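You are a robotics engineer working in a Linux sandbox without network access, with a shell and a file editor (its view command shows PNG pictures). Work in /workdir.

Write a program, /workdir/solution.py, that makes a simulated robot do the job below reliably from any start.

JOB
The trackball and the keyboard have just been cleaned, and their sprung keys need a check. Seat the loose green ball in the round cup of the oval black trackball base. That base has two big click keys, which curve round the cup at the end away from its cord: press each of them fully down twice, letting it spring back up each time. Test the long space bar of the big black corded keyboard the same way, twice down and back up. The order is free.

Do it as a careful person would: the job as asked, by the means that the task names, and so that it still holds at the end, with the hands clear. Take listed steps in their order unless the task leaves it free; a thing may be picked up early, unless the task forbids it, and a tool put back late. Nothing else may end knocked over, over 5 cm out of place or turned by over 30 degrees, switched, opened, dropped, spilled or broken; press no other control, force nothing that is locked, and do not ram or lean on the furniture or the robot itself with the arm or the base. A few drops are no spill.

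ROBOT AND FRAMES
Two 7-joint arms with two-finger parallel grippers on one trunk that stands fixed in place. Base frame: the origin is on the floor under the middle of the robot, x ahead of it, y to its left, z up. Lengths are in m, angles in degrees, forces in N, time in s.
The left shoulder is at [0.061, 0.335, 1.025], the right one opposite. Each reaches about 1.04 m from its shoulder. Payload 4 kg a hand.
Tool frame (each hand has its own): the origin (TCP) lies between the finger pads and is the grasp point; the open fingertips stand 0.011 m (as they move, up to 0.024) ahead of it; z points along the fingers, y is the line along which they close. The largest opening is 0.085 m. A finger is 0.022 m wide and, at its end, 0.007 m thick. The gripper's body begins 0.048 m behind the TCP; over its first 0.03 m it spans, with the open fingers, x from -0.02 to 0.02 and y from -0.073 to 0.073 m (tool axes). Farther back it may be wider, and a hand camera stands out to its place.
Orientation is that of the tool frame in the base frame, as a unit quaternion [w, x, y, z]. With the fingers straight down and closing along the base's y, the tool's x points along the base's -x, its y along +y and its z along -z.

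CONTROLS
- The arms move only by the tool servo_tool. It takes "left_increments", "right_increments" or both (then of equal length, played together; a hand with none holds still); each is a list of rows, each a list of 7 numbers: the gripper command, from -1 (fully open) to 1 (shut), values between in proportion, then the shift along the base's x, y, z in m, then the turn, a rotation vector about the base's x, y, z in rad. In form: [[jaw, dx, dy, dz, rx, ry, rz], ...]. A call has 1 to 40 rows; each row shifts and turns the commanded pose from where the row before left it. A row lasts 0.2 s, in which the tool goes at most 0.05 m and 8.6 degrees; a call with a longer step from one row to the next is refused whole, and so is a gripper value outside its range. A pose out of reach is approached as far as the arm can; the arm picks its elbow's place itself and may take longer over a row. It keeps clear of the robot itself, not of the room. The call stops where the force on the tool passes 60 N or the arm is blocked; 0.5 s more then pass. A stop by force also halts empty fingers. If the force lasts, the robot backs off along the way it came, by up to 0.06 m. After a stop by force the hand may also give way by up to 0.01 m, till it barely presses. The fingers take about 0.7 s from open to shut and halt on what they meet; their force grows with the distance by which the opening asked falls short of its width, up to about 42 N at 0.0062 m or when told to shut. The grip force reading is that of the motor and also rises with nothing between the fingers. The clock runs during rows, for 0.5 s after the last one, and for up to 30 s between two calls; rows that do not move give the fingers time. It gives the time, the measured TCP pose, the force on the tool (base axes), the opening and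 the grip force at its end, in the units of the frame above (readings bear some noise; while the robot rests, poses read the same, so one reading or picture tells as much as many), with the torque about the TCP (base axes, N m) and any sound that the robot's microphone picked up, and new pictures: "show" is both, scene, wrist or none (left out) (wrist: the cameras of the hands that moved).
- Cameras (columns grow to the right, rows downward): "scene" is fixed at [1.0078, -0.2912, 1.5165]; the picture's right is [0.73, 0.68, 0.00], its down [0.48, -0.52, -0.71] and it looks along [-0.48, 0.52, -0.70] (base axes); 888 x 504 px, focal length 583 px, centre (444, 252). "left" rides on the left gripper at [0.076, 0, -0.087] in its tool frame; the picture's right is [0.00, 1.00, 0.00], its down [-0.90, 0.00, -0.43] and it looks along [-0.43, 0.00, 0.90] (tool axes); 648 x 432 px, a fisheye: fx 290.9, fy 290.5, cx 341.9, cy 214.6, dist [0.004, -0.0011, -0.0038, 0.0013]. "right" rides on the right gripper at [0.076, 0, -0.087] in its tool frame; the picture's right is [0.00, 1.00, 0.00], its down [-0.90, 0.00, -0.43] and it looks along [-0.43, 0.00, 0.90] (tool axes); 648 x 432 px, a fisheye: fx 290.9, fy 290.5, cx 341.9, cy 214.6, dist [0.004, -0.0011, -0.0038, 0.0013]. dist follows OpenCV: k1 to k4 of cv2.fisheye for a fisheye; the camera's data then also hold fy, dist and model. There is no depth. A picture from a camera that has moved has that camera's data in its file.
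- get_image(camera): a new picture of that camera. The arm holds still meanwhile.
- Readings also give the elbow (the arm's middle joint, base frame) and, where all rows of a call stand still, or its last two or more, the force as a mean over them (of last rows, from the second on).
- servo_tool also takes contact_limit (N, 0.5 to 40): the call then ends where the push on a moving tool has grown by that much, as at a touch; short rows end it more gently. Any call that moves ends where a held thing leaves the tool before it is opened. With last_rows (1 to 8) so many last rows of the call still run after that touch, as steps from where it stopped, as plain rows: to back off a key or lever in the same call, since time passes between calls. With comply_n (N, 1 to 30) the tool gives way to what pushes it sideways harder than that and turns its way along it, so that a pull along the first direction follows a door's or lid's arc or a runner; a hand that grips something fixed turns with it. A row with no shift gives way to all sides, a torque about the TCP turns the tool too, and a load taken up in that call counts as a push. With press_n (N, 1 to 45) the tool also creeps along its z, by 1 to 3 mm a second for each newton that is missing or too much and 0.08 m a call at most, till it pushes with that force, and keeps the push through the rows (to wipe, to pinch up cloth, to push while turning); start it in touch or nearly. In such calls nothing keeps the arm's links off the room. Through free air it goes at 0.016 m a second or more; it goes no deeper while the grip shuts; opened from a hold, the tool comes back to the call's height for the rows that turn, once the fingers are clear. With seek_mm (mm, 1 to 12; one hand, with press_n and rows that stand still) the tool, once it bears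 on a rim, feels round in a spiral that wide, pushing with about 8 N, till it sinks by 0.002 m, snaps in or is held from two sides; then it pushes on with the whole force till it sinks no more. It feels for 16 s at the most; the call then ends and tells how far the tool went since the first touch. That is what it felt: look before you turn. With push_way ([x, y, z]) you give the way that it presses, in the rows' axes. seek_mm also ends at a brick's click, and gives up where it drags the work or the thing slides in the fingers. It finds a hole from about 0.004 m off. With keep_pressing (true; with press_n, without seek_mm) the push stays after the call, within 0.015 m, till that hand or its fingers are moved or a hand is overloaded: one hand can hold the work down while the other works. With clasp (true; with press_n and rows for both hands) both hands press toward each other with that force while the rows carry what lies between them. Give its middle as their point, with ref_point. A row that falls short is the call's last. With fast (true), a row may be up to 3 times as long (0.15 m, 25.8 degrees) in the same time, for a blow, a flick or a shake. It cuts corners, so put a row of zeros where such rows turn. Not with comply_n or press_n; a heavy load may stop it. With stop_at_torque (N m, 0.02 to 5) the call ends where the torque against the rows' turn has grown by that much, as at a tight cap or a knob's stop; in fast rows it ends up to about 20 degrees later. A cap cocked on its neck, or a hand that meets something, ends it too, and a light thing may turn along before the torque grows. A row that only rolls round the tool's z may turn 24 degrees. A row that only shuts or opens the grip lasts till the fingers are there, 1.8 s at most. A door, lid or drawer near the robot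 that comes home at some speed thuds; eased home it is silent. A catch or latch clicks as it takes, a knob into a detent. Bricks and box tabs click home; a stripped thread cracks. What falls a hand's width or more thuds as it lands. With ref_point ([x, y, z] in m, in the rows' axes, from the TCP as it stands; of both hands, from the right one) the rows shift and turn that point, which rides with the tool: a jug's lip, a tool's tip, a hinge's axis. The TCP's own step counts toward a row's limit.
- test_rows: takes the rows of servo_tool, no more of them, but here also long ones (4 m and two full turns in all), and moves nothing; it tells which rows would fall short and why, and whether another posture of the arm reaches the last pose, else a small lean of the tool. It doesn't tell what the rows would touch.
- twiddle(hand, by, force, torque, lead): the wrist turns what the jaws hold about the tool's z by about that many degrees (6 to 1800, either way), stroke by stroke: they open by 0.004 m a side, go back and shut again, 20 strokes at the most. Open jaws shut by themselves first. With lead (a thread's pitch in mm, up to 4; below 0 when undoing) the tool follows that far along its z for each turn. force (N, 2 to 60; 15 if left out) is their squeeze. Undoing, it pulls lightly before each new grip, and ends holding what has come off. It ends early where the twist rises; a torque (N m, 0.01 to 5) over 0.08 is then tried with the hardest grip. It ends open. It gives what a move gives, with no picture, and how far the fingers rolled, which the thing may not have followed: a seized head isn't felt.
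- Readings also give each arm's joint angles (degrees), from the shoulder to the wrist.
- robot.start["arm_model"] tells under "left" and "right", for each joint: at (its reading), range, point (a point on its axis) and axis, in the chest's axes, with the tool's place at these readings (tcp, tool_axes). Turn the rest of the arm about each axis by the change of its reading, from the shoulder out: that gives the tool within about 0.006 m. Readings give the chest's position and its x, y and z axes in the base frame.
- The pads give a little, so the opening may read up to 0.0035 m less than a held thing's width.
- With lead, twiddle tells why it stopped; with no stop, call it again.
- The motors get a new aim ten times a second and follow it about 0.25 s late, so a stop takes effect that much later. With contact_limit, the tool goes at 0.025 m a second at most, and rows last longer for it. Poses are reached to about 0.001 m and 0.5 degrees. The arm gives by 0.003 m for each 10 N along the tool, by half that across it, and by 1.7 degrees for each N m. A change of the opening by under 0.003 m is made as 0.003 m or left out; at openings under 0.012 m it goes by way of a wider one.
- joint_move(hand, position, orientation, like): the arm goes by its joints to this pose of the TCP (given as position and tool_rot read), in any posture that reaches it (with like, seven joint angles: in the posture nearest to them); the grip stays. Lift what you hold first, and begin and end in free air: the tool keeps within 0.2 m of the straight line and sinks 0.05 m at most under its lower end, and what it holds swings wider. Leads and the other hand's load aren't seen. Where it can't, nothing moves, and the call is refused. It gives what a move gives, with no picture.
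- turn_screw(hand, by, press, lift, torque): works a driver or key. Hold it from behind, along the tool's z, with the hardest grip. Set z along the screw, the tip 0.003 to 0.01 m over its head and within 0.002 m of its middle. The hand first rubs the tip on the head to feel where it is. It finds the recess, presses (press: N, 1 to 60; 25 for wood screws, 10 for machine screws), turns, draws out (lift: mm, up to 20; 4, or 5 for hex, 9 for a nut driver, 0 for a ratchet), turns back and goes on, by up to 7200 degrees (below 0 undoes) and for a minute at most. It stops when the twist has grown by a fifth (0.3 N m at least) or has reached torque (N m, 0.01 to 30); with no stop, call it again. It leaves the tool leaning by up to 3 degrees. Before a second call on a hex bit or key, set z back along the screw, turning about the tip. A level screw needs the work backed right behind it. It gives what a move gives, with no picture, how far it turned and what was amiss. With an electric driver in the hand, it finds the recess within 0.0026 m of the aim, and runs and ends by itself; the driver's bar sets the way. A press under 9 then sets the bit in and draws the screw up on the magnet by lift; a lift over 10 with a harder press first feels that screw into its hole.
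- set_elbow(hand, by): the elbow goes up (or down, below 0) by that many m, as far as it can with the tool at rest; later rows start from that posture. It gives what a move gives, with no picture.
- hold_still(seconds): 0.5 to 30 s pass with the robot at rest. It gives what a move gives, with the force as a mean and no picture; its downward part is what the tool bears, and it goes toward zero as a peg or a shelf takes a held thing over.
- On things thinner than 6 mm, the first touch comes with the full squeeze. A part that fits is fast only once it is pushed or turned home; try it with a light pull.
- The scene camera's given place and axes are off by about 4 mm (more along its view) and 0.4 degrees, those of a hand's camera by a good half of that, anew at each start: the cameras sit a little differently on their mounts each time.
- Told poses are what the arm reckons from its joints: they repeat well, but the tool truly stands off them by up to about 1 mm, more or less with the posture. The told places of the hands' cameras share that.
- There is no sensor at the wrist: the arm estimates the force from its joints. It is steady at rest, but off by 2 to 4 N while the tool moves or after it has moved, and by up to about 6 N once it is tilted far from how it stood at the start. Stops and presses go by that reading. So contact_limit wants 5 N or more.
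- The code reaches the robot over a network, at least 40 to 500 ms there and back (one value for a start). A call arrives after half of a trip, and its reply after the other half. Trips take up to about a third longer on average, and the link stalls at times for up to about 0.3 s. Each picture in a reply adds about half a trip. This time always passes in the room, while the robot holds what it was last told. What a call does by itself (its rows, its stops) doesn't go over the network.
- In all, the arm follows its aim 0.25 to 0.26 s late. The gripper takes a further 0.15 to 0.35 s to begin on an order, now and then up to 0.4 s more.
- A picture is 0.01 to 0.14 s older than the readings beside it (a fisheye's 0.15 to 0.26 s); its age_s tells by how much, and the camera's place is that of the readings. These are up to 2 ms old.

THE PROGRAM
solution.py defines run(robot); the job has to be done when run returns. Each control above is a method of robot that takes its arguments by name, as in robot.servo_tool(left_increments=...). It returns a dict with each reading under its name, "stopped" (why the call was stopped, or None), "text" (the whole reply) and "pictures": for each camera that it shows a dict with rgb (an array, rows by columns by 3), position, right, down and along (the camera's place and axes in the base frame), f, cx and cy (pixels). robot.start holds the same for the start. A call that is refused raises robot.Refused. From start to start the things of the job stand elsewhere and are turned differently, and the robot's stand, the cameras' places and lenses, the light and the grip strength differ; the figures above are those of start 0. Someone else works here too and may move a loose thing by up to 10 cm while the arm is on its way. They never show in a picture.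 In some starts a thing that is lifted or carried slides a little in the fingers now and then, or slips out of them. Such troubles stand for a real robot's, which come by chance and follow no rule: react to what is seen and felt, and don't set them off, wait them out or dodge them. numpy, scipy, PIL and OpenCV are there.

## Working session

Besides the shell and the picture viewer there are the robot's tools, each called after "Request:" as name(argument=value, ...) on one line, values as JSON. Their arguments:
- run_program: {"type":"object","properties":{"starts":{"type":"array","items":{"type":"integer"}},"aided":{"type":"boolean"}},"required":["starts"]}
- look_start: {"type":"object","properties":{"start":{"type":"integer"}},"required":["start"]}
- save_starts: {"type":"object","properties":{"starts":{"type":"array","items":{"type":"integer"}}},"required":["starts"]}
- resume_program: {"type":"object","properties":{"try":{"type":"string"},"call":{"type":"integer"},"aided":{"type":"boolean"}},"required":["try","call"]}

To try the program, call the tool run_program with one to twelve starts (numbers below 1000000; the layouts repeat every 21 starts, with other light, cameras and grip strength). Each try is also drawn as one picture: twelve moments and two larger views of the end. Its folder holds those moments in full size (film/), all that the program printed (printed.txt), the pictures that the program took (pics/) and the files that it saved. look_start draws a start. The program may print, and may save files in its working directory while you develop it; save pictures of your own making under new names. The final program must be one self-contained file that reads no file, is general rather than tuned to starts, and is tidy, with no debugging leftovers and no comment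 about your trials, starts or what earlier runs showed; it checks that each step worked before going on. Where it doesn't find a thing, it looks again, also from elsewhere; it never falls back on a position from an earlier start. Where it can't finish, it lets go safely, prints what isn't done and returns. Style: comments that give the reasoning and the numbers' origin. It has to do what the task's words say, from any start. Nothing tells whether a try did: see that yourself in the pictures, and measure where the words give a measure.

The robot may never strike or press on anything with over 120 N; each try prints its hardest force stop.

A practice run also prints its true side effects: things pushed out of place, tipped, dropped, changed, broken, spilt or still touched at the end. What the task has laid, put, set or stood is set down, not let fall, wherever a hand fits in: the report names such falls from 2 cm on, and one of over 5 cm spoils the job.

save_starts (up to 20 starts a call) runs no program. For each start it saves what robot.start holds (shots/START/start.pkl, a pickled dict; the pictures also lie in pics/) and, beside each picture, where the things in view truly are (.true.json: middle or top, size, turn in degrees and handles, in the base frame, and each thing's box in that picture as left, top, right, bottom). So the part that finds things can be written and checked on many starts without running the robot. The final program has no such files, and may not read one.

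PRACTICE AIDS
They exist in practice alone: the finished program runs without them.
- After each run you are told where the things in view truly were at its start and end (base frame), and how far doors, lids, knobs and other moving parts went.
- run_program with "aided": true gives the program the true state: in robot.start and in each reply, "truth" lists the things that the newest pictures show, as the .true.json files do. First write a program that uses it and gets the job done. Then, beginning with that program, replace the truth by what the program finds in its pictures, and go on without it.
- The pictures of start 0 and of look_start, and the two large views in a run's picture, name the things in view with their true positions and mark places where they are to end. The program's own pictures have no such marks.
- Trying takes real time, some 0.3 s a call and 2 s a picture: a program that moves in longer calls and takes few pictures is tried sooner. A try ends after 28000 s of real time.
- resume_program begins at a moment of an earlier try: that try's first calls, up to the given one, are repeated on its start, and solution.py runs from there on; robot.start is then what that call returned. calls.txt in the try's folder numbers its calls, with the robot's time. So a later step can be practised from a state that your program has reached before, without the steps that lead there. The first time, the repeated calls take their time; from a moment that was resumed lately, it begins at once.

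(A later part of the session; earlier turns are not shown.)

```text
truly, at the start (base frame, m): trackball ball middle [0.507, 0.315, 0.791], turned 43.0 degrees; trackball cup top [0.923, 0.172, 0.775], turned -45.0 degrees; right click key middle [0.913, 0.127, 0.783], slid to -0.0 (shut 0.0, open 0.001); left click key middle [0.877, 0.173, 0.783], slid to -0.0 (shut 0.0, open 0.001); space key middle [0.522, 0.43, 0.788], slid to -0.0 (shut 0.0, open 0.004); alt key middle [0.473, 0.482, 0.788], slid to -0.0 (shut 0.0, open 0.004); system key middle [0.457, 0.499, 0.788], slid to -0.0 (shut 0.0, open 0.004); letter z key middle [0.482, 0.5, 0.789], slid to -0.0 (shut 0.0, open 0.004); letter x key middle [0.495, 0.487, 0.789], slid to -0.0 (shut 0.0, open 0.004); control key middle [0.44, 0.517, 0.788], slid to -0.0 (shut 0.0, open 0.004); letter c key middle [0.508, 0.473, 0.789], slid to -0.0 (shut 0.0, open 0.004); shift key middle [0.461, 0.523, 0.789], slid to -0.0 (shut 0.0, open 0.004); letter s key middle [0.503, 0.507, 0.79], slid to -0.0 (shut 0.0, open 0.004); letter a key middle [0.489, 0.52, 0.79], slid to -0.0 (shut 0.0, open 0.004); letter v key middle [0.521, 0.459, 0.789], slid to -0.0 (shut 0.0, open 0.004); letter d key middle [0.516, 0.493, 0.79], slid to -0.0 (shut 0.0, open 0.004)
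truly, at the end (base frame, m): trackball ball middle [0.922, 0.172, 0.802], turned 35.0 degrees; trackball cup top [0.923, 0.172, 0.775], turned -45.0 degrees; right click key middle [0.913, 0.127, 0.783], slid to -0.0 (shut 0.0, open 0.001); left click key middle [0.877, 0.173, 0.783], slid to -0.0 (shut 0.0, open 0.001); space key middle [0.522, 0.43, 0.788], slid to -0.0 (shut 0.0, open 0.004); control key middle [0.44, 0.517, 0.788], slid to -0.0 (shut 0.0, open 0.004); system key middle [0.457, 0.499, 0.788], slid to -0.0 (shut 0.0, open 0.004); shift key middle [0.461, 0.523, 0.789], slid to -0.0 (shut 0.0, open 0.004); alt key middle [0.473, 0.482, 0.788], slid to -0.0 (shut 0.0, open 0.004); caps key middle [0.471, 0.539, 0.79], slid to -0.0 (shut 0.0, open 0.004); letter z key middle [0.482, 0.5, 0.789], slid to -0.0 (shut 0.0, open 0.004); letter a key middle [0.489, 0.52, 0.79], slid to -0.0 (shut 0.0, open 0.004); tab key middle [0.484, 0.554, 0.791], slid to -0.0 (shut 0.0, open 0.004); letter x key middle [0.495, 0.487, 0.789], slid to -0.0 (shut 0.0, open 0.004); letter s key middle [0.503, 0.507, 0.79], slid to -0.0 (shut 0.0, open 0.004); letter q key middle [0.5, 0.537, 0.791], slid to -0.0 (shut 0.0, open 0.004)
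truly, parts that move: right click key slides from 0 (shut) to 1 (open) mm: -0 at the start, -0 to -0 on the way, -0 at the end; left click key slides from 0 (shut) to 1 (open) mm: -0 at the start, -0 to -0 on the way, -0 at the end; space key slides from 0 (shut) to 4 (open) mm: -0 at the start, -0 to -0 on the way, -0 at the end; alt key slides from 0 (shut) to 4 (open) mm: -0 at the start, -0 to -0 on the way, -0 at the end; system key slides from 0 (shut) to 4 (open) mm: -0 at the start, -0 to -0 on the way, -0 at the end; letter z key slides from 0 (shut) to 4 (open) mm: -0 at the start, -0 to -0 on the way, -0 at the end; letter x key slides from 0 (shut) to 4 (open) mm: -0 at the start, -0 to -0 on the way, -0 at the end; control key slides from 0 (shut) to 4 (open) mm: -0 at the start, -0 to -0 on the way, -0 at the end
done: space bar pressed twice
done: left click key pressed twice
done: right click key pressed twice
done: ball seated
done: hands clear

start 116: the program ran to its end; ended at 156 s after 65 calls; force stops 0; side effects: none; picture: runs/034_start116/film.png
truly, at the start (base frame, m): trackball ball middle [0.426, 0.334, 0.791], turned -118.0 degrees; trackball cup top [0.888, 0.137, 0.775], turned -45.0 degrees; right click key middle [0.877, 0.091, 0.783], slid to -0.0 (shut 0.0, open 0.001); left click key middle [0.841, 0.138, 0.783], slid to -0.0 (shut 0.0, open 0.001); space key middle [0.487, 0.395, 0.788], slid to -0.0 (shut 0.0, open 0.004); second alt key middle [0.536, 0.343, 0.788], slid to -0.0 (shut 0.0, open 0.004); letter m key middle [0.525, 0.382, 0.789], slid to -0.0 (shut 0.0, open 0.004); comma key middle [0.538, 0.368, 0.789], slid to -0.0 (shut 0.0, open 0.004); letter n key middle [0.512, 0.396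, 0.789], slid to -0.0 (shut 0.0, open 0.004); dot key middle [0.552, 0.355, 0.789], slid to -0.0 (shut 0.0, open 0.004); letter b key middle [0.499, 0.41, 0.789], slid to -0.0 (shut 0.0, open 0.004); function key middle [0.552, 0.326, 0.788], slid to -0.0 (shut 0.0, open 0.004); letter k key middle [0.546, 0.389, 0.79], slid to -0.0 (shut 0.0, open 0.004); letter j key middle [0.533, 0.402, 0.79], slid to -0.0 (shut 0.0, open 0.004); letter l key middle [0.559, 0.375, 0.79], slid to -0.0 (shut 0.0, open 0.004); slash key middle [0.565, 0.341, 0.789], slid to -0.0 (shut 0.0, open 0.004)
truly, at the end (base frame, m): trackball ball middle [0.887, 0.136, 0.802], turned -138.0 degrees; trackball cup top [0.888, 0.137, 0.775], turned -45.0 degrees; right click key middle [0.878, 0.091, 0.783], slid to -0.0 (shut 0.0, open 0.001); left click key middle [0.842, 0.138, 0.783], slid to -0.0 (shut 0.0, open 0.001); space key middle [0.487, 0.395, 0.788], slid to -0.0 (shut 0.0, open 0.004); control key middle [0.405, 0.481, 0.788], slid to -0.0 (shut 0.0, open 0.004); shift key middle [0.425, 0.488, 0.789], slid to -0.0 (shut 0.0, open 0.004); system key middle [0.421, 0.464, 0.788], slid to -0.0 (shut 0.0, open 0.004); caps key middle [0.436, 0.504, 0.79], slid to -0.0 (shut 0.0, open 0.004); alt key middle [0.438, 0.447, 0.788], slid to -0.0 (shut 0.0, open 0.004); tab key middle [0.448, 0.519, 0.791], slid to -0.0 (shut 0.0, open 0.004); letter z key middle [0.447, 0.465, 0.789], slid to -0.0 (shut 0.0, open 0.004); letter a key middle [0.454, 0.485, 0.79], slid to -0.0 (shut 0.0, open 0.004); backtick key middle [0.459, 0.536, 0.792], slid to -0.0 (shut 0.0, open 0.004); letter q key middle [0.464, 0.502, 0.791], slid to -0.0 (shut 0.0, open 0.004); letter x key middle [0.46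, 0.451, 0.789], slid to -0.0 (shut 0.0, open 0.004)
truly, parts that move: right click key slides from 0 (shut) to 1 (open) mm: -0 at the start, -0 to -0 on the way, -0 at the end; left click key slides from 0 (shut) to 1 (open) mm: -0 at the start, -0 to -0 on the way, -0 at the end; space key slides from 0 (shut) to 4 (open) mm: -0 at the start, -0 to -0 on the way, -0 at the end; second alt key slides from 0 (shut) to 4 (open) mm: -0 at the start, -0 to -0 on the way, -0 at the end; letter m key slides from 0 (shut) to 4 (open) mm: -0 at the start, -0 to -0 on the way, -0 at the end; comma key slides from 0 (shut) to 4 (open) mm: -0 at the start, -0 to -0 on the way, -0 at the end; letter n key slides from 0 (shut) to 4 (open) mm: -0 at the start, -0 to -0 on the way, -0 at the end; dot key slides from 0 (shut) to 4 (open) mm: -0 at the start, -0 to -0 on the way, -0 at the end
done: space bar pressed twice
done: left click key pressed twice
done: right click key pressed twice
done: ball seated
done: hands clear

start 117: the program ran to its end; ended at 141 s after 66 calls; force stops 0; side effects: none; picture: runs/034_start117/film.png
truly, at the start (base frame, m): trackball ball middle [0.568, 0.129, 0.791], turned 100.0 degrees; trackball cup top [0.674, -0.531, 0.775], turned -90.0 degrees; right click key middle [0.635, -0.556, 0.783], slid to -0.0 (shut 0.0, open 0.001); left click key middle [0.642, -0.498, 0.783], slid to -0.0 (shut 0.0, open 0.001); space key middle [0.574, -0.065, 0.788], slid to -0.0 (shut 0.0, open 0.004); wrist rest middle [0.533, -0.516, 0.769], turned -97.0 degrees; letter n key middle [0.592, -0.082, 0.789], slid to -0.0 (shut 0.0, open 0.004); letter b key middle [0.593, -0.063, 0.789], slid to -0.0 (shut 0.0,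 open 0.004); letter m key middle [0.592, -0.101, 0.789], slid to -0.0 (shut 0.0, open 0.004); letter v key middle [0.593, -0.044, 0.789], slid to -0.0 (shut 0.0, open 0.004); comma key middle [0.591, -0.12, 0.789], slid to -0.0 (shut 0.0, open 0.004); letter h key middle [0.612, -0.073, 0.79], slid to -0.0 (shut 0.0, open 0.004); letter j key middle [0.611, -0.092, 0.79], slid to -0.0 (shut 0.0, open 0.004); second alt key middle [0.572, -0.137, 0.788], slid to -0.0 (shut 0.0, open 0.004); letter g key middle [0.612, -0.054, 0.79], slid to -0.0 (shut 0.0, open 0.004); letter c key middle [0.594, -0.025, 0.789], slid to -0.0 (shut 0.0, open 0.004)
truly, at the end (base frame, m): trackball ball middle [0.674, -0.532, 0.802], turned 14.0 degrees; trackball cup top [0.674, -0.531, 0.775], turned -90.0 degrees; right click key middle [0.635, -0.556, 0.783], slid to -0.0 (shut 0.0, open 0.001); left click key middle [0.642, -0.498, 0.783], slid to -0.0 (shut 0.0, open 0.001); space key middle [0.574, -0.065, 0.788], slid to -0.0 (shut 0.0, open 0.004); memory key middle [0.428, 0.504, 0.721], slid to -0.0 (shut 0.0, open 0.001); preset four key middle [0.428, 0.519, 0.721], slid to -0.0 (shut 0.0, open 0.001); wrist rest middle [0.533, -0.516, 0.769], turned -97.0 degrees; preset three key middle [0.428, 0.535, 0.721], slid to -0.0 (shut 0.0, open 0.001); preset two key middle [0.428, 0.55, 0.721], slid to -0.0 (shut 0.0, open 0.001); preset one key middle [0.428, 0.566, 0.721], slid to -0.0 (shut 0.0, open 0.001); desk down key middle [0.428, 0.581, 0.721], slid to -0.0 (shut 0.0, open 0.001); desk up key middle [0.428, 0.597, 0.721], slid to -0.0 (shut 0.0, open 0.001); silver laptop lid middle [0.096, -0.782, 0.877], turned to 106.0 degrees (shut 0.0, open 125.0); keypad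 enter key middle [0.576, -0.353, 0.788], slid to -0.0 (shut 0.0, open 0.004); keypad dot key middle [0.566, -0.334, 0.788], slid to -0.0 (shut 0.0, open 0.004)
truly, parts that move: right click key slides from 0 (shut) to 1 (open) mm: -0 at the start, -0 to -0 on the way, -0 at the end; left click key slides from 0 (shut) to 1 (open) mm: -0 at the start, -0 to -0 on the way, -0 at the end; space key slides from 0 (shut) to 4 (open) mm: -0 at the start, -0 to -0 on the way, -0 at the end; letter n key slides from 0 (shut) to 4 (open) mm: -0 at the start, -0 to -0 on the way, -0 at the end; letter b key slides from 0 (shut) to 4 (open) mm: -0 at the start, -0 to -0 on the way, -0 at the end; letter m key slides from 0 (shut) to 4 (open) mm: -0 at the start, -0 to -0 on the way, -0 at the end; letter v key slides from 0 (shut) to 4 (open) mm: -0 at the start, -0 to -0 on the way, -0 at the end; comma key slides from 0 (shut) to 4 (open) mm: -0 at the start, -0 to -0 on the way, -0 at the end
done: space bar pressed twice
done: left click key pressed twice
done: right click key pressed twice
done: ball seated
done: hands clear

start 118: the program ran to its end; ended at 172 s after 65 calls; force stops 0; side effects: none; picture: runs/034_start118/film.png
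truly, at the start (base frame, m): trackball ball middle [0.325, 0.54, 0.791], turned 169.0 degrees; trackball cup top [0.888, 0.136, 0.775], turned -45.0 degrees; right click key middle [0.878, 0.091, 0.783], slid to -0.0 (shut 0.0, open 0.001); left click key middle [0.842, 0.137, 0.783], slid to -0.0 (shut 0.0, open 0.001); space key middle [0.487, 0.395, 0.788], slid to -0.0 (shut 0.0, open 0.004); shift key middle [0.425, 0.487, 0.789], slid to -0.0 (shut 0.0, open 0.004); caps key middle [0.436, 0.504, 0.79], slid to -0.0 (shut 0.0, open 0.004); letter a key middle [0.454, 0.485, 0.79], slid to -0.0 (shut 0.0, open 0.004); system key middle [0.421, 0.464, 0.788], slid to -0.0 (shut 0.0, open 0.004); letter z key middle [0.447, 0.465, 0.789], slid to -0.0 (shut 0.0, open 0.004); control key middle [0.405, 0.481, 0.788], slid to -0.0 (shut 0.0, open 0.004); letter s key middle [0.467, 0.471, 0.79], slid to -0.0 (shut 0.0, open 0.004); alt key middle [0.438, 0.447, 0.788], slid to -0.0 (shut 0.0, open 0.004); letter q key middle [0.465, 0.502, 0.791], slid to -0.0 (shut 0.0, open 0.004); tab key middle [0.448, 0.519, 0.791], slid to -0.0 (shut 0.0, open 0.004); letter x key middle [0.46, 0.451, 0.789], slid to -0.0 (shut 0.0, open 0.004)
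truly, at the end (base frame, m): trackball ball middle [0.888, 0.137, 0.802], turned 125.0 degrees; trackball cup top [0.888, 0.136, 0.775], turned -44.0 degrees; right click key middle [0.879, 0.091, 0.783], slid to -0.0 (shut 0.0, open 0.001); left click key middle [0.842, 0.136, 0.783], slid to -0.0 (shut 0.0, open 0.001); space key middle [0.487, 0.395, 0.788], slid to -0.0 (shut 0.0, open 0.004); control key middle [0.405, 0.481, 0.788], slid to -0.0 (shut 0.0, open 0.004); shift key middle [0.426, 0.487, 0.789], slid to -0.0 (shut 0.0, open 0.004); system key middle [0.421, 0.464, 0.788], slid to -0.0 (shut 0.0, open 0.004); caps key middle [0.436, 0.504, 0.79], slid to -0.0 (shut 0.0, open 0.004); alt key middle [0.438, 0.447, 0.788], slid to -0.0 (shut 0.0, open 0.004); tab key middle [0.448, 0.519, 0.791], slid to -0.0 (shut 0.0, open 0.004); letter z key middle [0.447, 0.465, 0.789], slid to -0.0 (shut 0.0, open 0.004); letter a key middle [0.454, 0.485, 0.79], slid to -0.0 (shut 0.0, open 0.004); backtick key middle [0.459, 0.536, 0.792], slid to -0.0 (shut 0.0, open 0.004); letter q key middle [0.465, 0.502, 0.791], slid to -0.0 (shut 0.0, open 0.004); letter x key middle [0.46, 0.451, 0.789], slid to -0.0 (shut 0.0, open 0.004)
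truly, parts that move: right click key slides from 0 (shut) to 1 (open) mm: -0 at the start, -0 to -0 on the way, -0 at the end; left click key slides from 0 (shut) to 1 (open) mm: -0 at the start, -0 to -0 on the way, -0 at the end; space key slides from 0 (shut) to 4 (open) mm: -0 at the start, -0 to -0 on the way, -0 at the end; shift key slides from 0 (shut) to 4 (open) mm: -0 at the start, -0 to -0 on the way, -0 at the end; caps key slides from 0 (shut) to 4 (open) mm: -0 at the start, -0 to -0 on the way, -0 at the end; letter a key slides from 0 (shut) to 4 (open) mm: -0 at the start, -0 to -0 on the way, -0 at the end; system key slides from 0 (shut) to 4 (open) mm: -0 at the start, -0 to -0 on the way, -0 at the end; letter z key slides from 0 (shut) to 4 (open) mm: -0 at the start, -0 to -0 on the way, -0 at the end
done: space bar pressed twice
done: left click key pressed twice
done: right click key pressed twice
done: ball seated
done: hands clear

start 119: the program ran to its end; ended at 142 s after 65 calls; force stops 0; side effects: none; picture: runs/034_start119/film.png
truly, at the start (base frame, m): trackball ball middle [0.382, 0.447, 0.791], turned -129.0 degrees; trackball cup top [0.923, 0.172, 0.775], turned -45.0 degrees; right click key middle [0.913, 0.127, 0.783], slid to -0.0 (shut 0.0, open 0.001); left click key middle [0.877, 0.173, 0.783], slid to -0.0 (shut 0.0, open 0.001); space key middle [0.522, 0.43, 0.788], slid to -0.0 (shut 0.0, open 0.004); letter n key middle [0.548, 0.431, 0.789], slid to -0.0 (shut 0.0, open 0.004); second alt key middle [0.572, 0.378, 0.788], slid to -0.0 (shut 0.0, open 0.004); letter b key middle [0.535, 0.445, 0.789], slid to -0.0 (shut 0.0, open 0.004); letter m key middle [0.561, 0.417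, 0.789], slid to -0.0 (shut 0.0, open 0.004); letter v key middle [0.521, 0.459, 0.789], slid to -0.0 (shut 0.0, open 0.004); comma key middle [0.574, 0.404, 0.789], slid to -0.0 (shut 0.0, open 0.004); letter c key middle [0.508, 0.473, 0.789], slid to -0.0 (shut 0.0, open 0.004); function key middle [0.588, 0.361, 0.788], slid to -0.0 (shut 0.0, open 0.004); dot key middle [0.587, 0.39, 0.789], slid to -0.0 (shut 0.0, open 0.004); alt key middle [0.473, 0.482, 0.788], slid to -0.0 (shut 0.0, open 0.004); letter h key middle [0.555, 0.451, 0.79], slid to -0.0 (shut 0.0, open 0.004)
truly, at the end (base frame, m): trackball ball middle [0.923, 0.172, 0.802], turned -151.0 degrees; trackball cup top [0.922, 0.172, 0.775], turned -45.0 degrees; right click key middle [0.911, 0.127, 0.783], slid to -0.0 (shut 0.0, open 0.001); left click key middle [0.876, 0.173, 0.783], slid to -0.0 (shut 0.0, open 0.001); space key middle [0.522, 0.43, 0.788], slid to -0.0 (shut 0.0, open 0.004); control key middle [0.44, 0.517, 0.788], slid to -0.0 (shut 0.0, open 0.004); system key middle [0.457, 0.499, 0.788], slid to -0.0 (shut 0.0, open 0.004); shift key middle [0.461, 0.523, 0.789], slid to -0.0 (shut 0.0, open 0.004); alt key middle [0.473, 0.482, 0.788], slid to -0.0 (shut 0.0, open 0.004); caps key middle [0.471, 0.539, 0.79], slid to -0.0 (shut 0.0, open 0.004); letter z key middle [0.482, 0.5, 0.789], slid to -0.0 (shut 0.0, open 0.004); letter a key middle [0.489, 0.52, 0.79], slid to -0.0 (shut 0.0, open 0.004); tab key middle [0.484, 0.554, 0.791], slid to -0.0 (shut 0.0, open 0.004); letter x key middle [0.495, 0.487, 0.789], slid to -0.0 (shut 0.0, open 0.004); letter s key middle [0.503, 0.507, 0.79], slid to -0.0 (shut 0.0, open 0.004); letter q key middle [0.5, 0.537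, 0.791], slid to -0.0 (shut 0.0, open 0.004)
truly, parts that move: right click key slides from 0 (shut) to 1 (open) mm: -0 at the start, -0 to -0 on the way, -0 at the end; left click key slides from 0 (shut) to 1 (open) mm: -0 at the start, -0 to -0 on the way, -0 at the end; space key slides from 0 (shut) to 4 (open) mm: -0 at the start, -0 to -0 on the way, -0 at the end; letter n key slides from 0 (shut) to 4 (open) mm: -0 at the start, -0 to -0 on the way, -0 at the end; second alt key slides from 0 (shut) to 4 (open) mm: -0 at the start, -0 to -0 on the way, -0 at the end; letter b key slides from 0 (shut) to 4 (open) mm: -0 at the start, -0 to -0 on the way, -0 at the end; letter m key slides from 0 (shut) to 4 (open) mm: -0 at the start, -0 to -0 on the way, -0 at the end; letter v key slides from 0 (shut) to 4 (open) mm: -0 at the start, -0 to -0 on the way, -0 at the end
done: space bar pressed twice
done: left click key pressed twice
done: right click key pressed twice
done: ball seated
done: hands clear

start 121: the program ran to its end; ended at 143 s after 65 calls; force stops 0; side effects: none; picture: runs/034_start121/film.png
truly, at the start (base frame, m): trackball ball middle [0.499, -0.166, 0.791], turned -68.0 degrees; trackball cup top [0.674, -0.532, 0.775], turned -90.0 degrees; right click key middle [0.635, -0.556, 0.783], slid to -0.0 (shut 0.0, open 0.001); left click key middle [0.642, -0.498, 0.783], slid to -0.0 (shut 0.0, open 0.001); space key middle [0.574, -0.065, 0.788], slid to -0.0 (shut 0.0, open 0.004); wrist rest middle [0.533, -0.516, 0.769], turned -97.0 degrees; row seven pad one middle [0.655, -0.648, 0.778], slid to -0.0 (shut 0.0, open 0.002); row seven pad two middle [0.651, -0.672, 0.778], slid to -0.0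 (shut 0.0, open 0.002); row seven pad three middle [0.647, -0.696, 0.778], slid to -0.0 (shut 0.0, open 0.002); row seven pad four middle [0.643, -0.72, 0.778], slid to -0.0 (shut 0.0, open 0.002); row six pad one middle [0.683, -0.653, 0.778], slid to -0.0 (shut 0.0, open 0.002); row seven pad five middle [0.639, -0.744, 0.778], slid to -0.0 (shut 0.0, open 0.002); row six pad two middle [0.679, -0.677, 0.778], slid to -0.0 (shut 0.0, open 0.002); row six pad three middle [0.675, -0.701, 0.778], slid to -0.0 (shut 0.0, open 0.002); row seven pad six middle [0.635, -0.768, 0.778], slid to -0.0 (shut 0.0, open 0.002); row six pad four middle [0.671, -0.725, 0.778], slid to -0.0 (shut 0.0, open 0.002)
truly, at the end (base frame, m): trackball ball middle [0.673, -0.531, 0.802], turned -96.0 degrees; trackball cup top [0.674, -0.532, 0.775], turned -90.0 degrees; right click key middle [0.635, -0.556, 0.783], slid to -0.0 (shut 0.0, open 0.001); left click key middle [0.642, -0.498, 0.783], slid to -0.0 (shut 0.0, open 0.001); space key middle [0.574, -0.065, 0.788], slid to -0.0 (shut 0.0, open 0.004); memory key middle [0.428, 0.504, 0.721], slid to -0.0 (shut 0.0, open 0.001); preset four key middle [0.428, 0.519, 0.721], slid to -0.0 (shut 0.0, open 0.001); preset three key middle [0.428, 0.535, 0.721], slid to -0.0 (shut 0.0, open 0.001); wrist rest middle [0.533, -0.516, 0.769], turned -97.0 degrees; preset two key middle [0.428, 0.55, 0.721], slid to -0.0 (shut 0.0, open 0.001); preset one key middle [0.428, 0.566, 0.721], slid to -0.0 (shut 0.0, open 0.001); desk down key middle [0.428, 0.581, 0.721], slid to -0.0 (shut 0.0, open 0.001); desk up key middle [0.428, 0.597, 0.721], slid to -0.0 (shut 0.0, open 0.001); silver laptop lid middle [0.096, -0.782, 0.877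], turned to 106.0 degrees (shut 0.0, open 125.0); keypad enter key middle [0.576, -0.354, 0.788], slid to -0.0 (shut 0.0, open 0.004)
truly, parts that move: right click key slides from 0 (shut) to 1 (open) mm: -0 at the start, -0 to -0 on the way, -0 at the end; left click key slides from 0 (shut) to 1 (open) mm: -0 at the start, -0 to -0 on the way, -0 at the end; space key slides from 0 (shut) to 4 (open) mm: -0 at the start, -0 to -0 on the way, -0 at the end; row seven pad one slides from 0 (shut) to 2 (open) mm: -0 at the start, -0 to -0 on the way, -0 at the end; row seven pad two slides from 0 (shut) to 2 (open) mm: -0 at the start, -0 to -0 on the way, -0 at the end; row seven pad three slides from 0 (shut) to 2 (open) mm: -0 at the start, -0 to -0 on the way, -0 at the end; row seven pad four slides from 0 (shut) to 2 (open) mm: -0 at the start, -0 to -0 on the way, -0 at the end; row six pad one slides from 0 (shut) to 2 (open) mm: -0 at the start, -0 to -0 on the way, -0 at the end
done: space bar pressed twice
done: left click key pressed twice
done: right click key pressed twice
done: ball seated
done: hands clear

start 122: the program ran to its end; ended at 159 s after 66 calls; force stops 0; side effects: none; picture: runs/034_start122/film.png
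truly, at the start (base frame, m): trackball ball middle [0.373, 0.585, 0.791], turned 88.0 degrees; trackball cup top [0.888, 0.136, 0.775], turned -45.0 degrees; right click key middle [0.878, 0.091, 0.783], slid to -0.0 (shut 0.0, open 0.001); left click key middle [0.842, 0.137, 0.783], slid to -0.0 (shut 0.0, open 0.001); space key middle [0.487, 0.395, 0.788], slid to -0.0 (shut 0.0, open 0.004); letter x key middle [0.46, 0.451, 0.789], slid to -0.0 (shut 0.0, open 0.004); letter c key middle [0.473, 0.437, 0.789], slid to -0.0 (shut 0.0, open 0.004); letter z key middle [0.447, 0.465, 0.789], slid to -0.0 (shut 0.0, open 0.004); letter d key middle [0.48, 0.457, 0.79], slid to -0.0 (shut 0.0, open 0.004); alt key middle [0.438, 0.447, 0.788], slid to -0.0 (shut 0.0, open 0.004); letter s key middle [0.467, 0.471, 0.79], slid to -0.0 (shut 0.0, open 0.004); letter f key middle [0.493, 0.444, 0.79], slid to -0.0 (shut 0.0, open 0.004); letter v key middle [0.486, 0.424, 0.789], slid to -0.0 (shut 0.0, open 0.004); letter a key middle [0.454, 0.485, 0.79], slid to -0.0 (shut 0.0, open 0.004); letter e key middle [0.491, 0.474, 0.791], slid to -0.0 (shut 0.0, open 0.004); system key middle [0.421, 0.464, 0.788], slid to -0.0 (shut 0.0, open 0.004)
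truly, at the end (base frame, m): trackball ball middle [0.888, 0.136, 0.802], turned 67.0 degrees; trackball cup top [0.888, 0.136, 0.775], turned -45.0 degrees; right click key middle [0.878, 0.091, 0.783], slid to -0.0 (shut 0.0, open 0.001); left click key middle [0.842, 0.137, 0.783], slid to -0.0 (shut 0.0, open 0.001); space key middle [0.487, 0.395, 0.788], slid to -0.0 (shut 0.0, open 0.004); control key middle [0.405, 0.481, 0.788], slid to -0.0 (shut 0.0, open 0.004); shift key middle [0.426, 0.487, 0.789], slid to -0.0 (shut 0.0, open 0.004); system key middle [0.421, 0.464, 0.788], slid to -0.0 (shut 0.0, open 0.004); caps key middle [0.436, 0.504, 0.79], slid to -0.0 (shut 0.0, open 0.004); alt key middle [0.438, 0.447, 0.788], slid to -0.0 (shut 0.0, open 0.004); tab key middle [0.448, 0.519, 0.791], slid to -0.0 (shut 0.0, open 0.004); letter z key middle [0.447, 0.465, 0.789], slid to -0.0 (shut 0.0, open 0.004); letter a key middle [0.454, 0.485, 0.79], slid to -0.0 (shut 0.0, open 0.004); backtick key middle [0.459, 0.536, 0.792], slid to -0.0 (shut 0.0, open 0.004); letter q key middle [0.465, 0.502, 0.791], slid to -0.0 (shut 0.0, open 0.004); letter x key middle [0.46, 0.451, 0.789], slid to -0.0 (shut 0.0, open 0.004)
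truly, parts that move: right click key slides from 0 (shut) to 1 (open) mm: -0 at the start, -0 to -0 on the way, -0 at the end; left click key slides from 0 (shut) to 1 (open) mm: -0 at the start, -0 to -0 on the way, -0 at the end; space key slides from 0 (shut) to 4 (open) mm: -0 at the start, -0 to -0 on the way, -0 at the end; letter x key slides from 0 (shut) to 4 (open) mm: -0 at the start, -0 to -0 on the way, -0 at the end; letter c key slides from 0 (shut) to 4 (open) mm: -0 at the start, -0 to -0 on the way, -0 at the end; letter z key slides from 0 (shut) to 4 (open) mm: -0 at the start, -0 to -0 on the way, -0 at the end; letter d key slides from 0 (shut) to 4 (open) mm: -0 at the start, -0 to -0 on the way, -0 at the end; alt key slides from 0 (shut) to 4 (open) mm: -0 at the start, -0 to -0 on the way, -0 at the end
done: space bar pressed twice
done: left click key pressed twice
done: right click key pressed twice
done: ball seated
done: hands clear

start 123: the program ran to its end; ended at 140 s after 65 calls; force stops 0; side effects: none; picture: runs/034_start123/film.png
truly, at the start (base frame, m): trackball ball middle [0.499, 0.078, 0.791], turned 71.0 degrees; trackball cup top [0.674, -0.532, 0.775], turned -90.0 degrees; right click key middle [0.635, -0.556, 0.783], slid to -0.0 (shut 0.0, open 0.001); left click key middle [0.642, -0.498, 0.783], slid to -0.0 (shut 0.0, open 0.001); space key middle [0.574, -0.065, 0.788], slid to -0.0 (shut 0.0, open 0.004); alt key middle [0.575, 0.006, 0.788], slid to -0.0 (shut 0.0, open 0.004); system key middle [0.576, 0.03, 0.788], slid to -0.0 (shut 0.0, open 0.004); control key middle [0.577, 0.054, 0.788], slid to -0.0 (shut 0.0, open 0.004); letter x key middle [0.594, -0.006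, 0.789], slid to -0.0 (shut 0.0, open 0.004); letter c key middle [0.594, -0.025, 0.789], slid to -0.0 (shut 0.0, open 0.004); letter z key middle [0.595, 0.013, 0.789], slid to -0.0 (shut 0.0, open 0.004); letter v key middle [0.593, -0.044, 0.789], slid to -0.0 (shut 0.0, open 0.004); letter b key middle [0.593, -0.063, 0.789], slid to -0.0 (shut 0.0, open 0.004); shift key middle [0.596, 0.044, 0.789], slid to -0.0 (shut 0.0, open 0.004); letter n key middle [0.592, -0.082, 0.789], slid to -0.0 (shut 0.0, open 0.004); second alt key middle [0.572, -0.137, 0.788], slid to -0.0 (shut 0.0, open 0.004)
truly, at the end (base frame, m): trackball ball middle [0.675, -0.532, 0.802], turned 30.0 degrees; trackball cup top [0.674, -0.532, 0.775], turned -90.0 degrees; right click key middle [0.635, -0.556, 0.783], slid to -0.0 (shut 0.0, open 0.001); left click key middle [0.642, -0.498, 0.783], slid to -0.0 (shut 0.0, open 0.001); space key middle [0.574, -0.065, 0.788], slid to -0.0 (shut 0.0, open 0.004); memory key middle [0.428, 0.504, 0.721], slid to -0.0 (shut 0.0, open 0.001); preset four key middle [0.428, 0.519, 0.721], slid to -0.0 (shut 0.0, open 0.001); preset three key middle [0.428, 0.535, 0.721], slid to -0.0 (shut 0.0, open 0.001); wrist rest middle [0.533, -0.516, 0.769], turned -97.0 degrees; preset two key middle [0.428, 0.55, 0.721], slid to -0.0 (shut 0.0, open 0.001); preset one key middle [0.428, 0.566, 0.721], slid to -0.0 (shut 0.0, open 0.001); desk down key middle [0.428, 0.581, 0.721], slid to -0.0 (shut 0.0, open 0.001); desk up key middle [0.428, 0.597, 0.721], slid to -0.0 (shut 0.0, open 0.001); silver laptop lid middle [0.096, -0.782, 0.877], turned to 106.0 degrees (shut 0.0, open 125.0)
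truly, parts that move: right click key slides from 0 (shut) to 1 (open) mm: -0 at the start, -0 to -0 on the way, -0 at the end; left click key slides from 0 (shut) to 1 (open) mm: -0 at the start, -0 to -0 on the way, -0 at the end; space key slides from 0 (shut) to 4 (open) mm: -0 at the start, -0 to -0 on the way, -0 at the end; alt key slides from 0 (shut) to 4 (open) mm: -0 at the start, -0 to -0 on the way, -0 at the end; system key slides from 0 (shut) to 4 (open) mm: -0 at the start, -0 to -0 on the way, -0 at the end; control key slides from 0 (shut) to 4 (open) mm: -0 at the start, -0 to -0 on the way, -0 at the end; letter x key slides from 0 (shut) to 4 (open) mm: -0 at the start, -0 to -0 on the way, -0 at the end; letter c key slides from 0 (shut) to 4 (open) mm: -0 at the start, -0 to -0 on the way, -0 at the end
done: space bar pressed twice
done: left click key pressed twice
done: right click key pressed twice
done: ball seated
done: hands clear

start 125: the program ran to its end; ended at 143 s after 65 calls; force stops 0; side effects: none; picture: runs/034_start125/film.png
truly, at the start (base frame, m): trackball ball middle [0.514, 0.251, 0.791], turned -171.0 degrees; trackball cup top [0.888, 0.136, 0.775], turned -45.0 degrees; right click key middle [0.878, 0.091, 0.783], slid to -0.0 (shut 0.0, open 0.001); left click key middle [0.842, 0.137, 0.783], slid to -0.0 (shut 0.0, open 0.001); space key middle [0.487, 0.395, 0.788], slid to -0.0 (shut 0.0, open 0.004); second alt key middle [0.536, 0.343, 0.788], slid to -0.0 (shut 0.0, open 0.004); letter m key middle [0.525, 0.382, 0.789], slid to -0.0 (shut 0.0, open 0.004); comma key middle [0.539, 0.368, 0.789], slid to -0.0 (shut 0.0, open 0.004); letter n key middle [0.512, 0.396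, 0.789], slid to -0.0 (shut 0.0, open 0.004); dot key middle [0.552, 0.354, 0.789], slid to -0.0 (shut 0.0, open 0.004); function key middle [0.553, 0.326, 0.788], slid to -0.0 (shut 0.0, open 0.004); letter b key middle [0.499, 0.41, 0.789], slid to -0.0 (shut 0.0, open 0.004); letter k key middle [0.546, 0.388, 0.79], slid to -0.0 (shut 0.0, open 0.004); letter j key middle [0.533, 0.402, 0.79], slid to -0.0 (shut 0.0, open 0.004); slash key middle [0.565, 0.341, 0.789], slid to -0.0 (shut 0.0, open 0.004); letter l key middle [0.559, 0.375, 0.79], slid to -0.0 (shut 0.0, open 0.004)
truly, at the end (base frame, m): trackball ball middle [0.883, 0.138, 0.802], turned 157.0 degrees; trackball cup top [0.884, 0.137, 0.775], turned -43.0 degrees; right click key middle [0.875, 0.092, 0.783], slid to -0.0 (shut 0.0, open 0.001); left click key middle [0.838, 0.137, 0.783], slid to -0.0 (shut 0.0, open 0.001); space key middle [0.487, 0.395, 0.788], slid to -0.0 (shut 0.0, open 0.004); control key middle [0.405, 0.481, 0.788], slid to -0.0 (shut 0.0, open 0.004); shift key middle [0.426, 0.487, 0.789], slid to -0.0 (shut 0.0, open 0.004); system key middle [0.421, 0.464, 0.788], slid to -0.0 (shut 0.0, open 0.004); caps key middle [0.436, 0.504, 0.79], slid to -0.0 (shut 0.0, open 0.004); alt key middle [0.438, 0.447, 0.788], slid to -0.0 (shut 0.0, open 0.004); tab key middle [0.448, 0.519, 0.791], slid to -0.0 (shut 0.0, open 0.004); letter z key middle [0.447, 0.465, 0.789], slid to -0.0 (shut 0.0, open 0.004); letter a key middle [0.454, 0.485, 0.79], slid to -0.0 (shut 0.0, open 0.004); backtick key middle [0.459, 0.536, 0.792], slid to -0.0 (shut 0.0, open 0.004); letter q key middle [0.465, 0.502, 0.791], slid to -0.0 (shut 0.0, open 0.004); letter x key middle [0.46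, 0.451, 0.789], slid to -0.0 (shut 0.0, open 0.004)
truly, parts that move: right click key slides from 0 (shut) to 1 (open) mm: -0 at the start, -0 to -0 on the way, -0 at the end; left click key slides from 0 (shut) to 1 (open) mm: -0 at the start, -0 to -0 on the way, -0 at the end; space key slides from 0 (shut) to 4 (open) mm: -0 at the start, -0 to -0 on the way, -0 at the end; second alt key slides from 0 (shut) to 4 (open) mm: -0 at the start, -0 to -0 on the way, -0 at the end; letter m key slides from 0 (shut) to 4 (open) mm: -0 at the start, -0 to -0 on the way, -0 at the end; comma key slides from 0 (shut) to 4 (open) mm: -0 at the start, -0 to -0 on the way, -0 at the end; letter n key slides from 0 (shut) to 4 (open) mm: -0 at the start, -0 to -0 on the way, -0 at the end; dot key slides from 0 (shut) to 4 (open) mm: -0 at the start, -0 to -0 on the way, -0 at the end
done: space bar pressed twice
done: left click key pressed twice
done: right click key pressed twice
done: ball seated
done: hands clear
```

View /workdir/runs/034_start125/film.png

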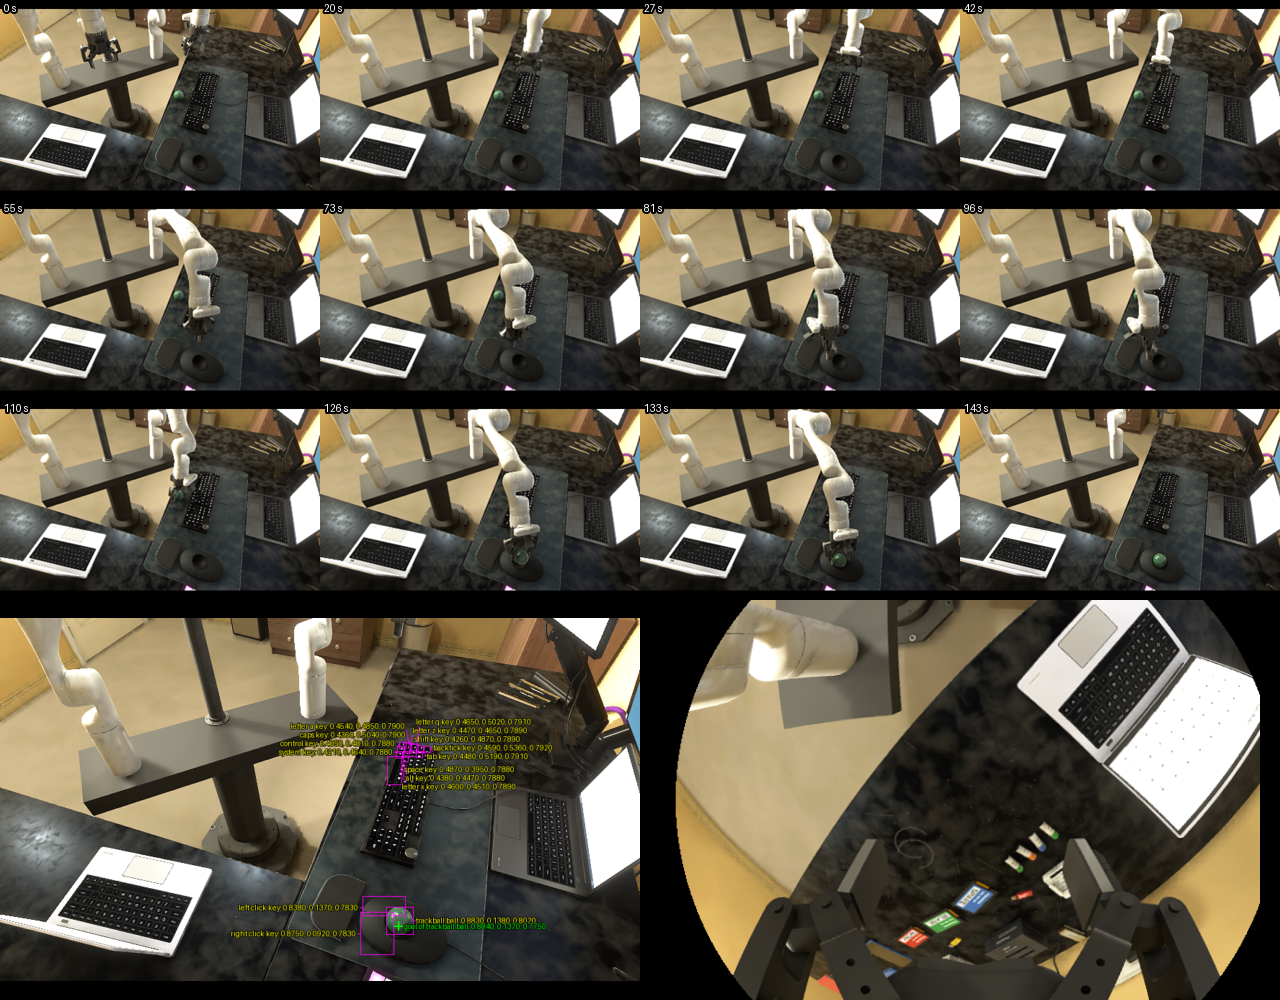

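View /workdir/runs/034_start117/film.png

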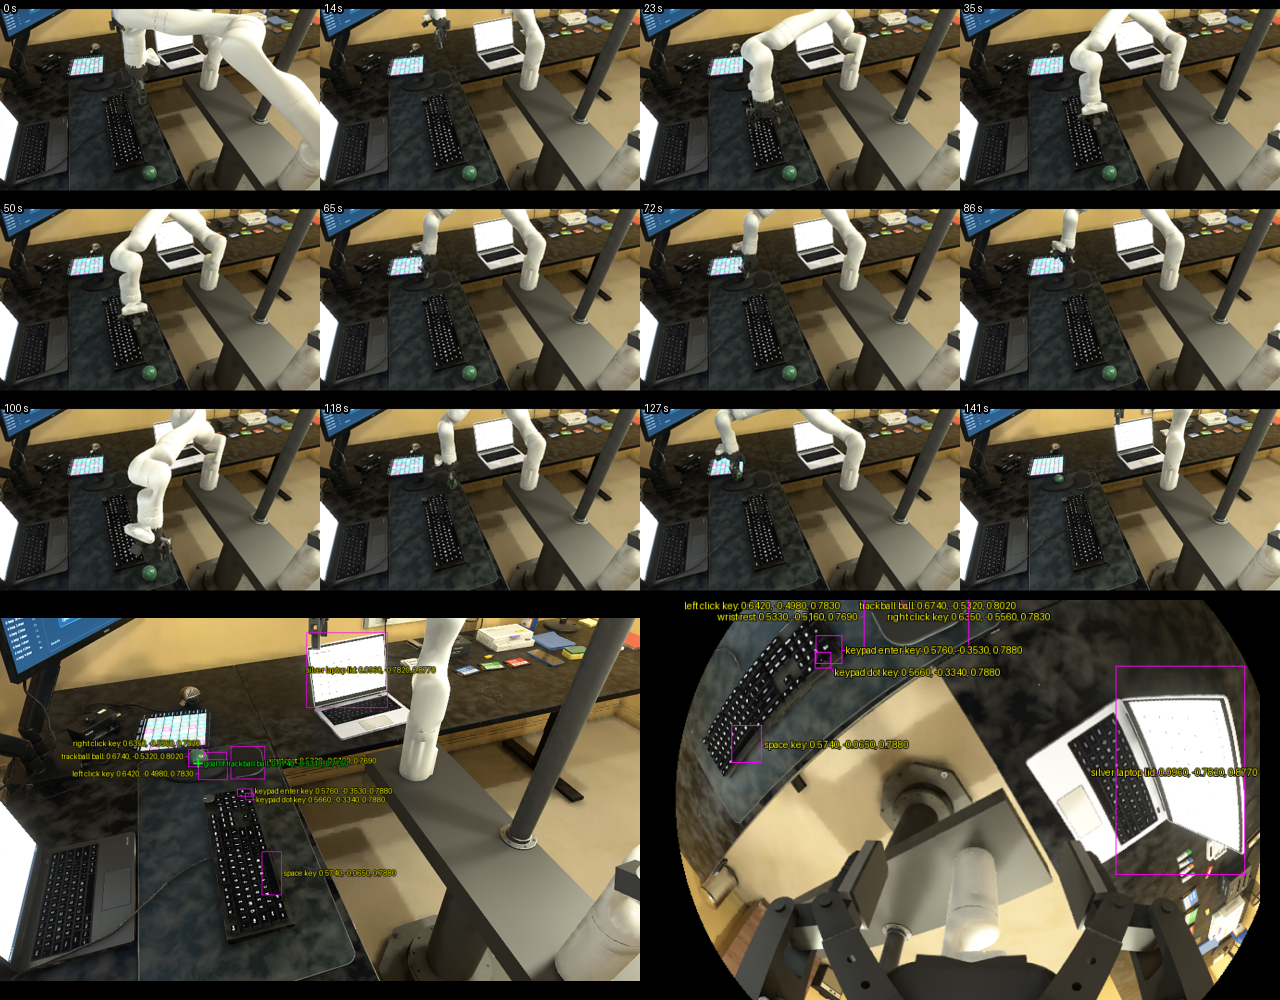

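```bash
cd /workdir && ls runs/034_start125 runs/034_start125/pics | tr '\n' ' '; echo; cut -c1-200 runs/034_start125/calls.txt | sed -n '14,20p;48,66p'; grep -c click runs/034_start*/calls.txt; cmp solution.py runs/034_start125/solution.py && echo same
```

```text
runs/034_start125: calls.txt film film.png pics printed.txt solution.py  runs/034_start125/pics: 000_left.json 000_left.png 000_right.json 000_right.png 000_scene.json 000_scene.png 006_left.json 006_left.png 010_left.json 010_left.png 014_left.json 014_left.png 019_left.json 019_left.png 030_left.json 030_left.png 041_left.json 041_left.png 055_left.json 055_left.png 058_left.json 058_left.png 069_left.json 069_left.png 081_left.json 081_left.png 
14 33.4 s hold_still
15 33.6 s get_image
16 35.4 s servo_tool
17 42.4 s servo_tool
18 43.8 s servo_tool
19 50.4 s servo_tool
20 51.4 s servo_tool
48 113.6 s servo_tool
49 117.3 s servo_tool
50 119.3 s servo_tool
51 120.4 s servo_tool
52 121.9 s servo_tool
53 123.1 s hold_still
54 123.2 s get_image
55 126.2 s servo_tool
56 127.4 s servo_tool
57 130.7 s servo_tool
58 131.6 s servo_tool
59 133.0 s servo_tool
60 134.1 s servo_tool
61 135.6 s servo_tool
62 136.6 s servo_tool
63 137.8 s hold_still
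64 137.9 s get_image
65 143.0 s servo_tool
runs/034_start110/calls.txt:0
runs/034_start111/calls.txt:0
runs/034_start113/calls.txt:0
runs/034_start114/calls.txt:0
runs/034_start116/calls.txt:0
runs/034_start117/calls.txt:0
runs/034_start118/calls.txt:0
runs/034_start119/calls.txt:0
runs/034_start121/calls.txt:0
runs/034_start122/calls.txt:0
runs/034_start123/calls.txt:0
runs/034_start125/calls.txt:0
same
```

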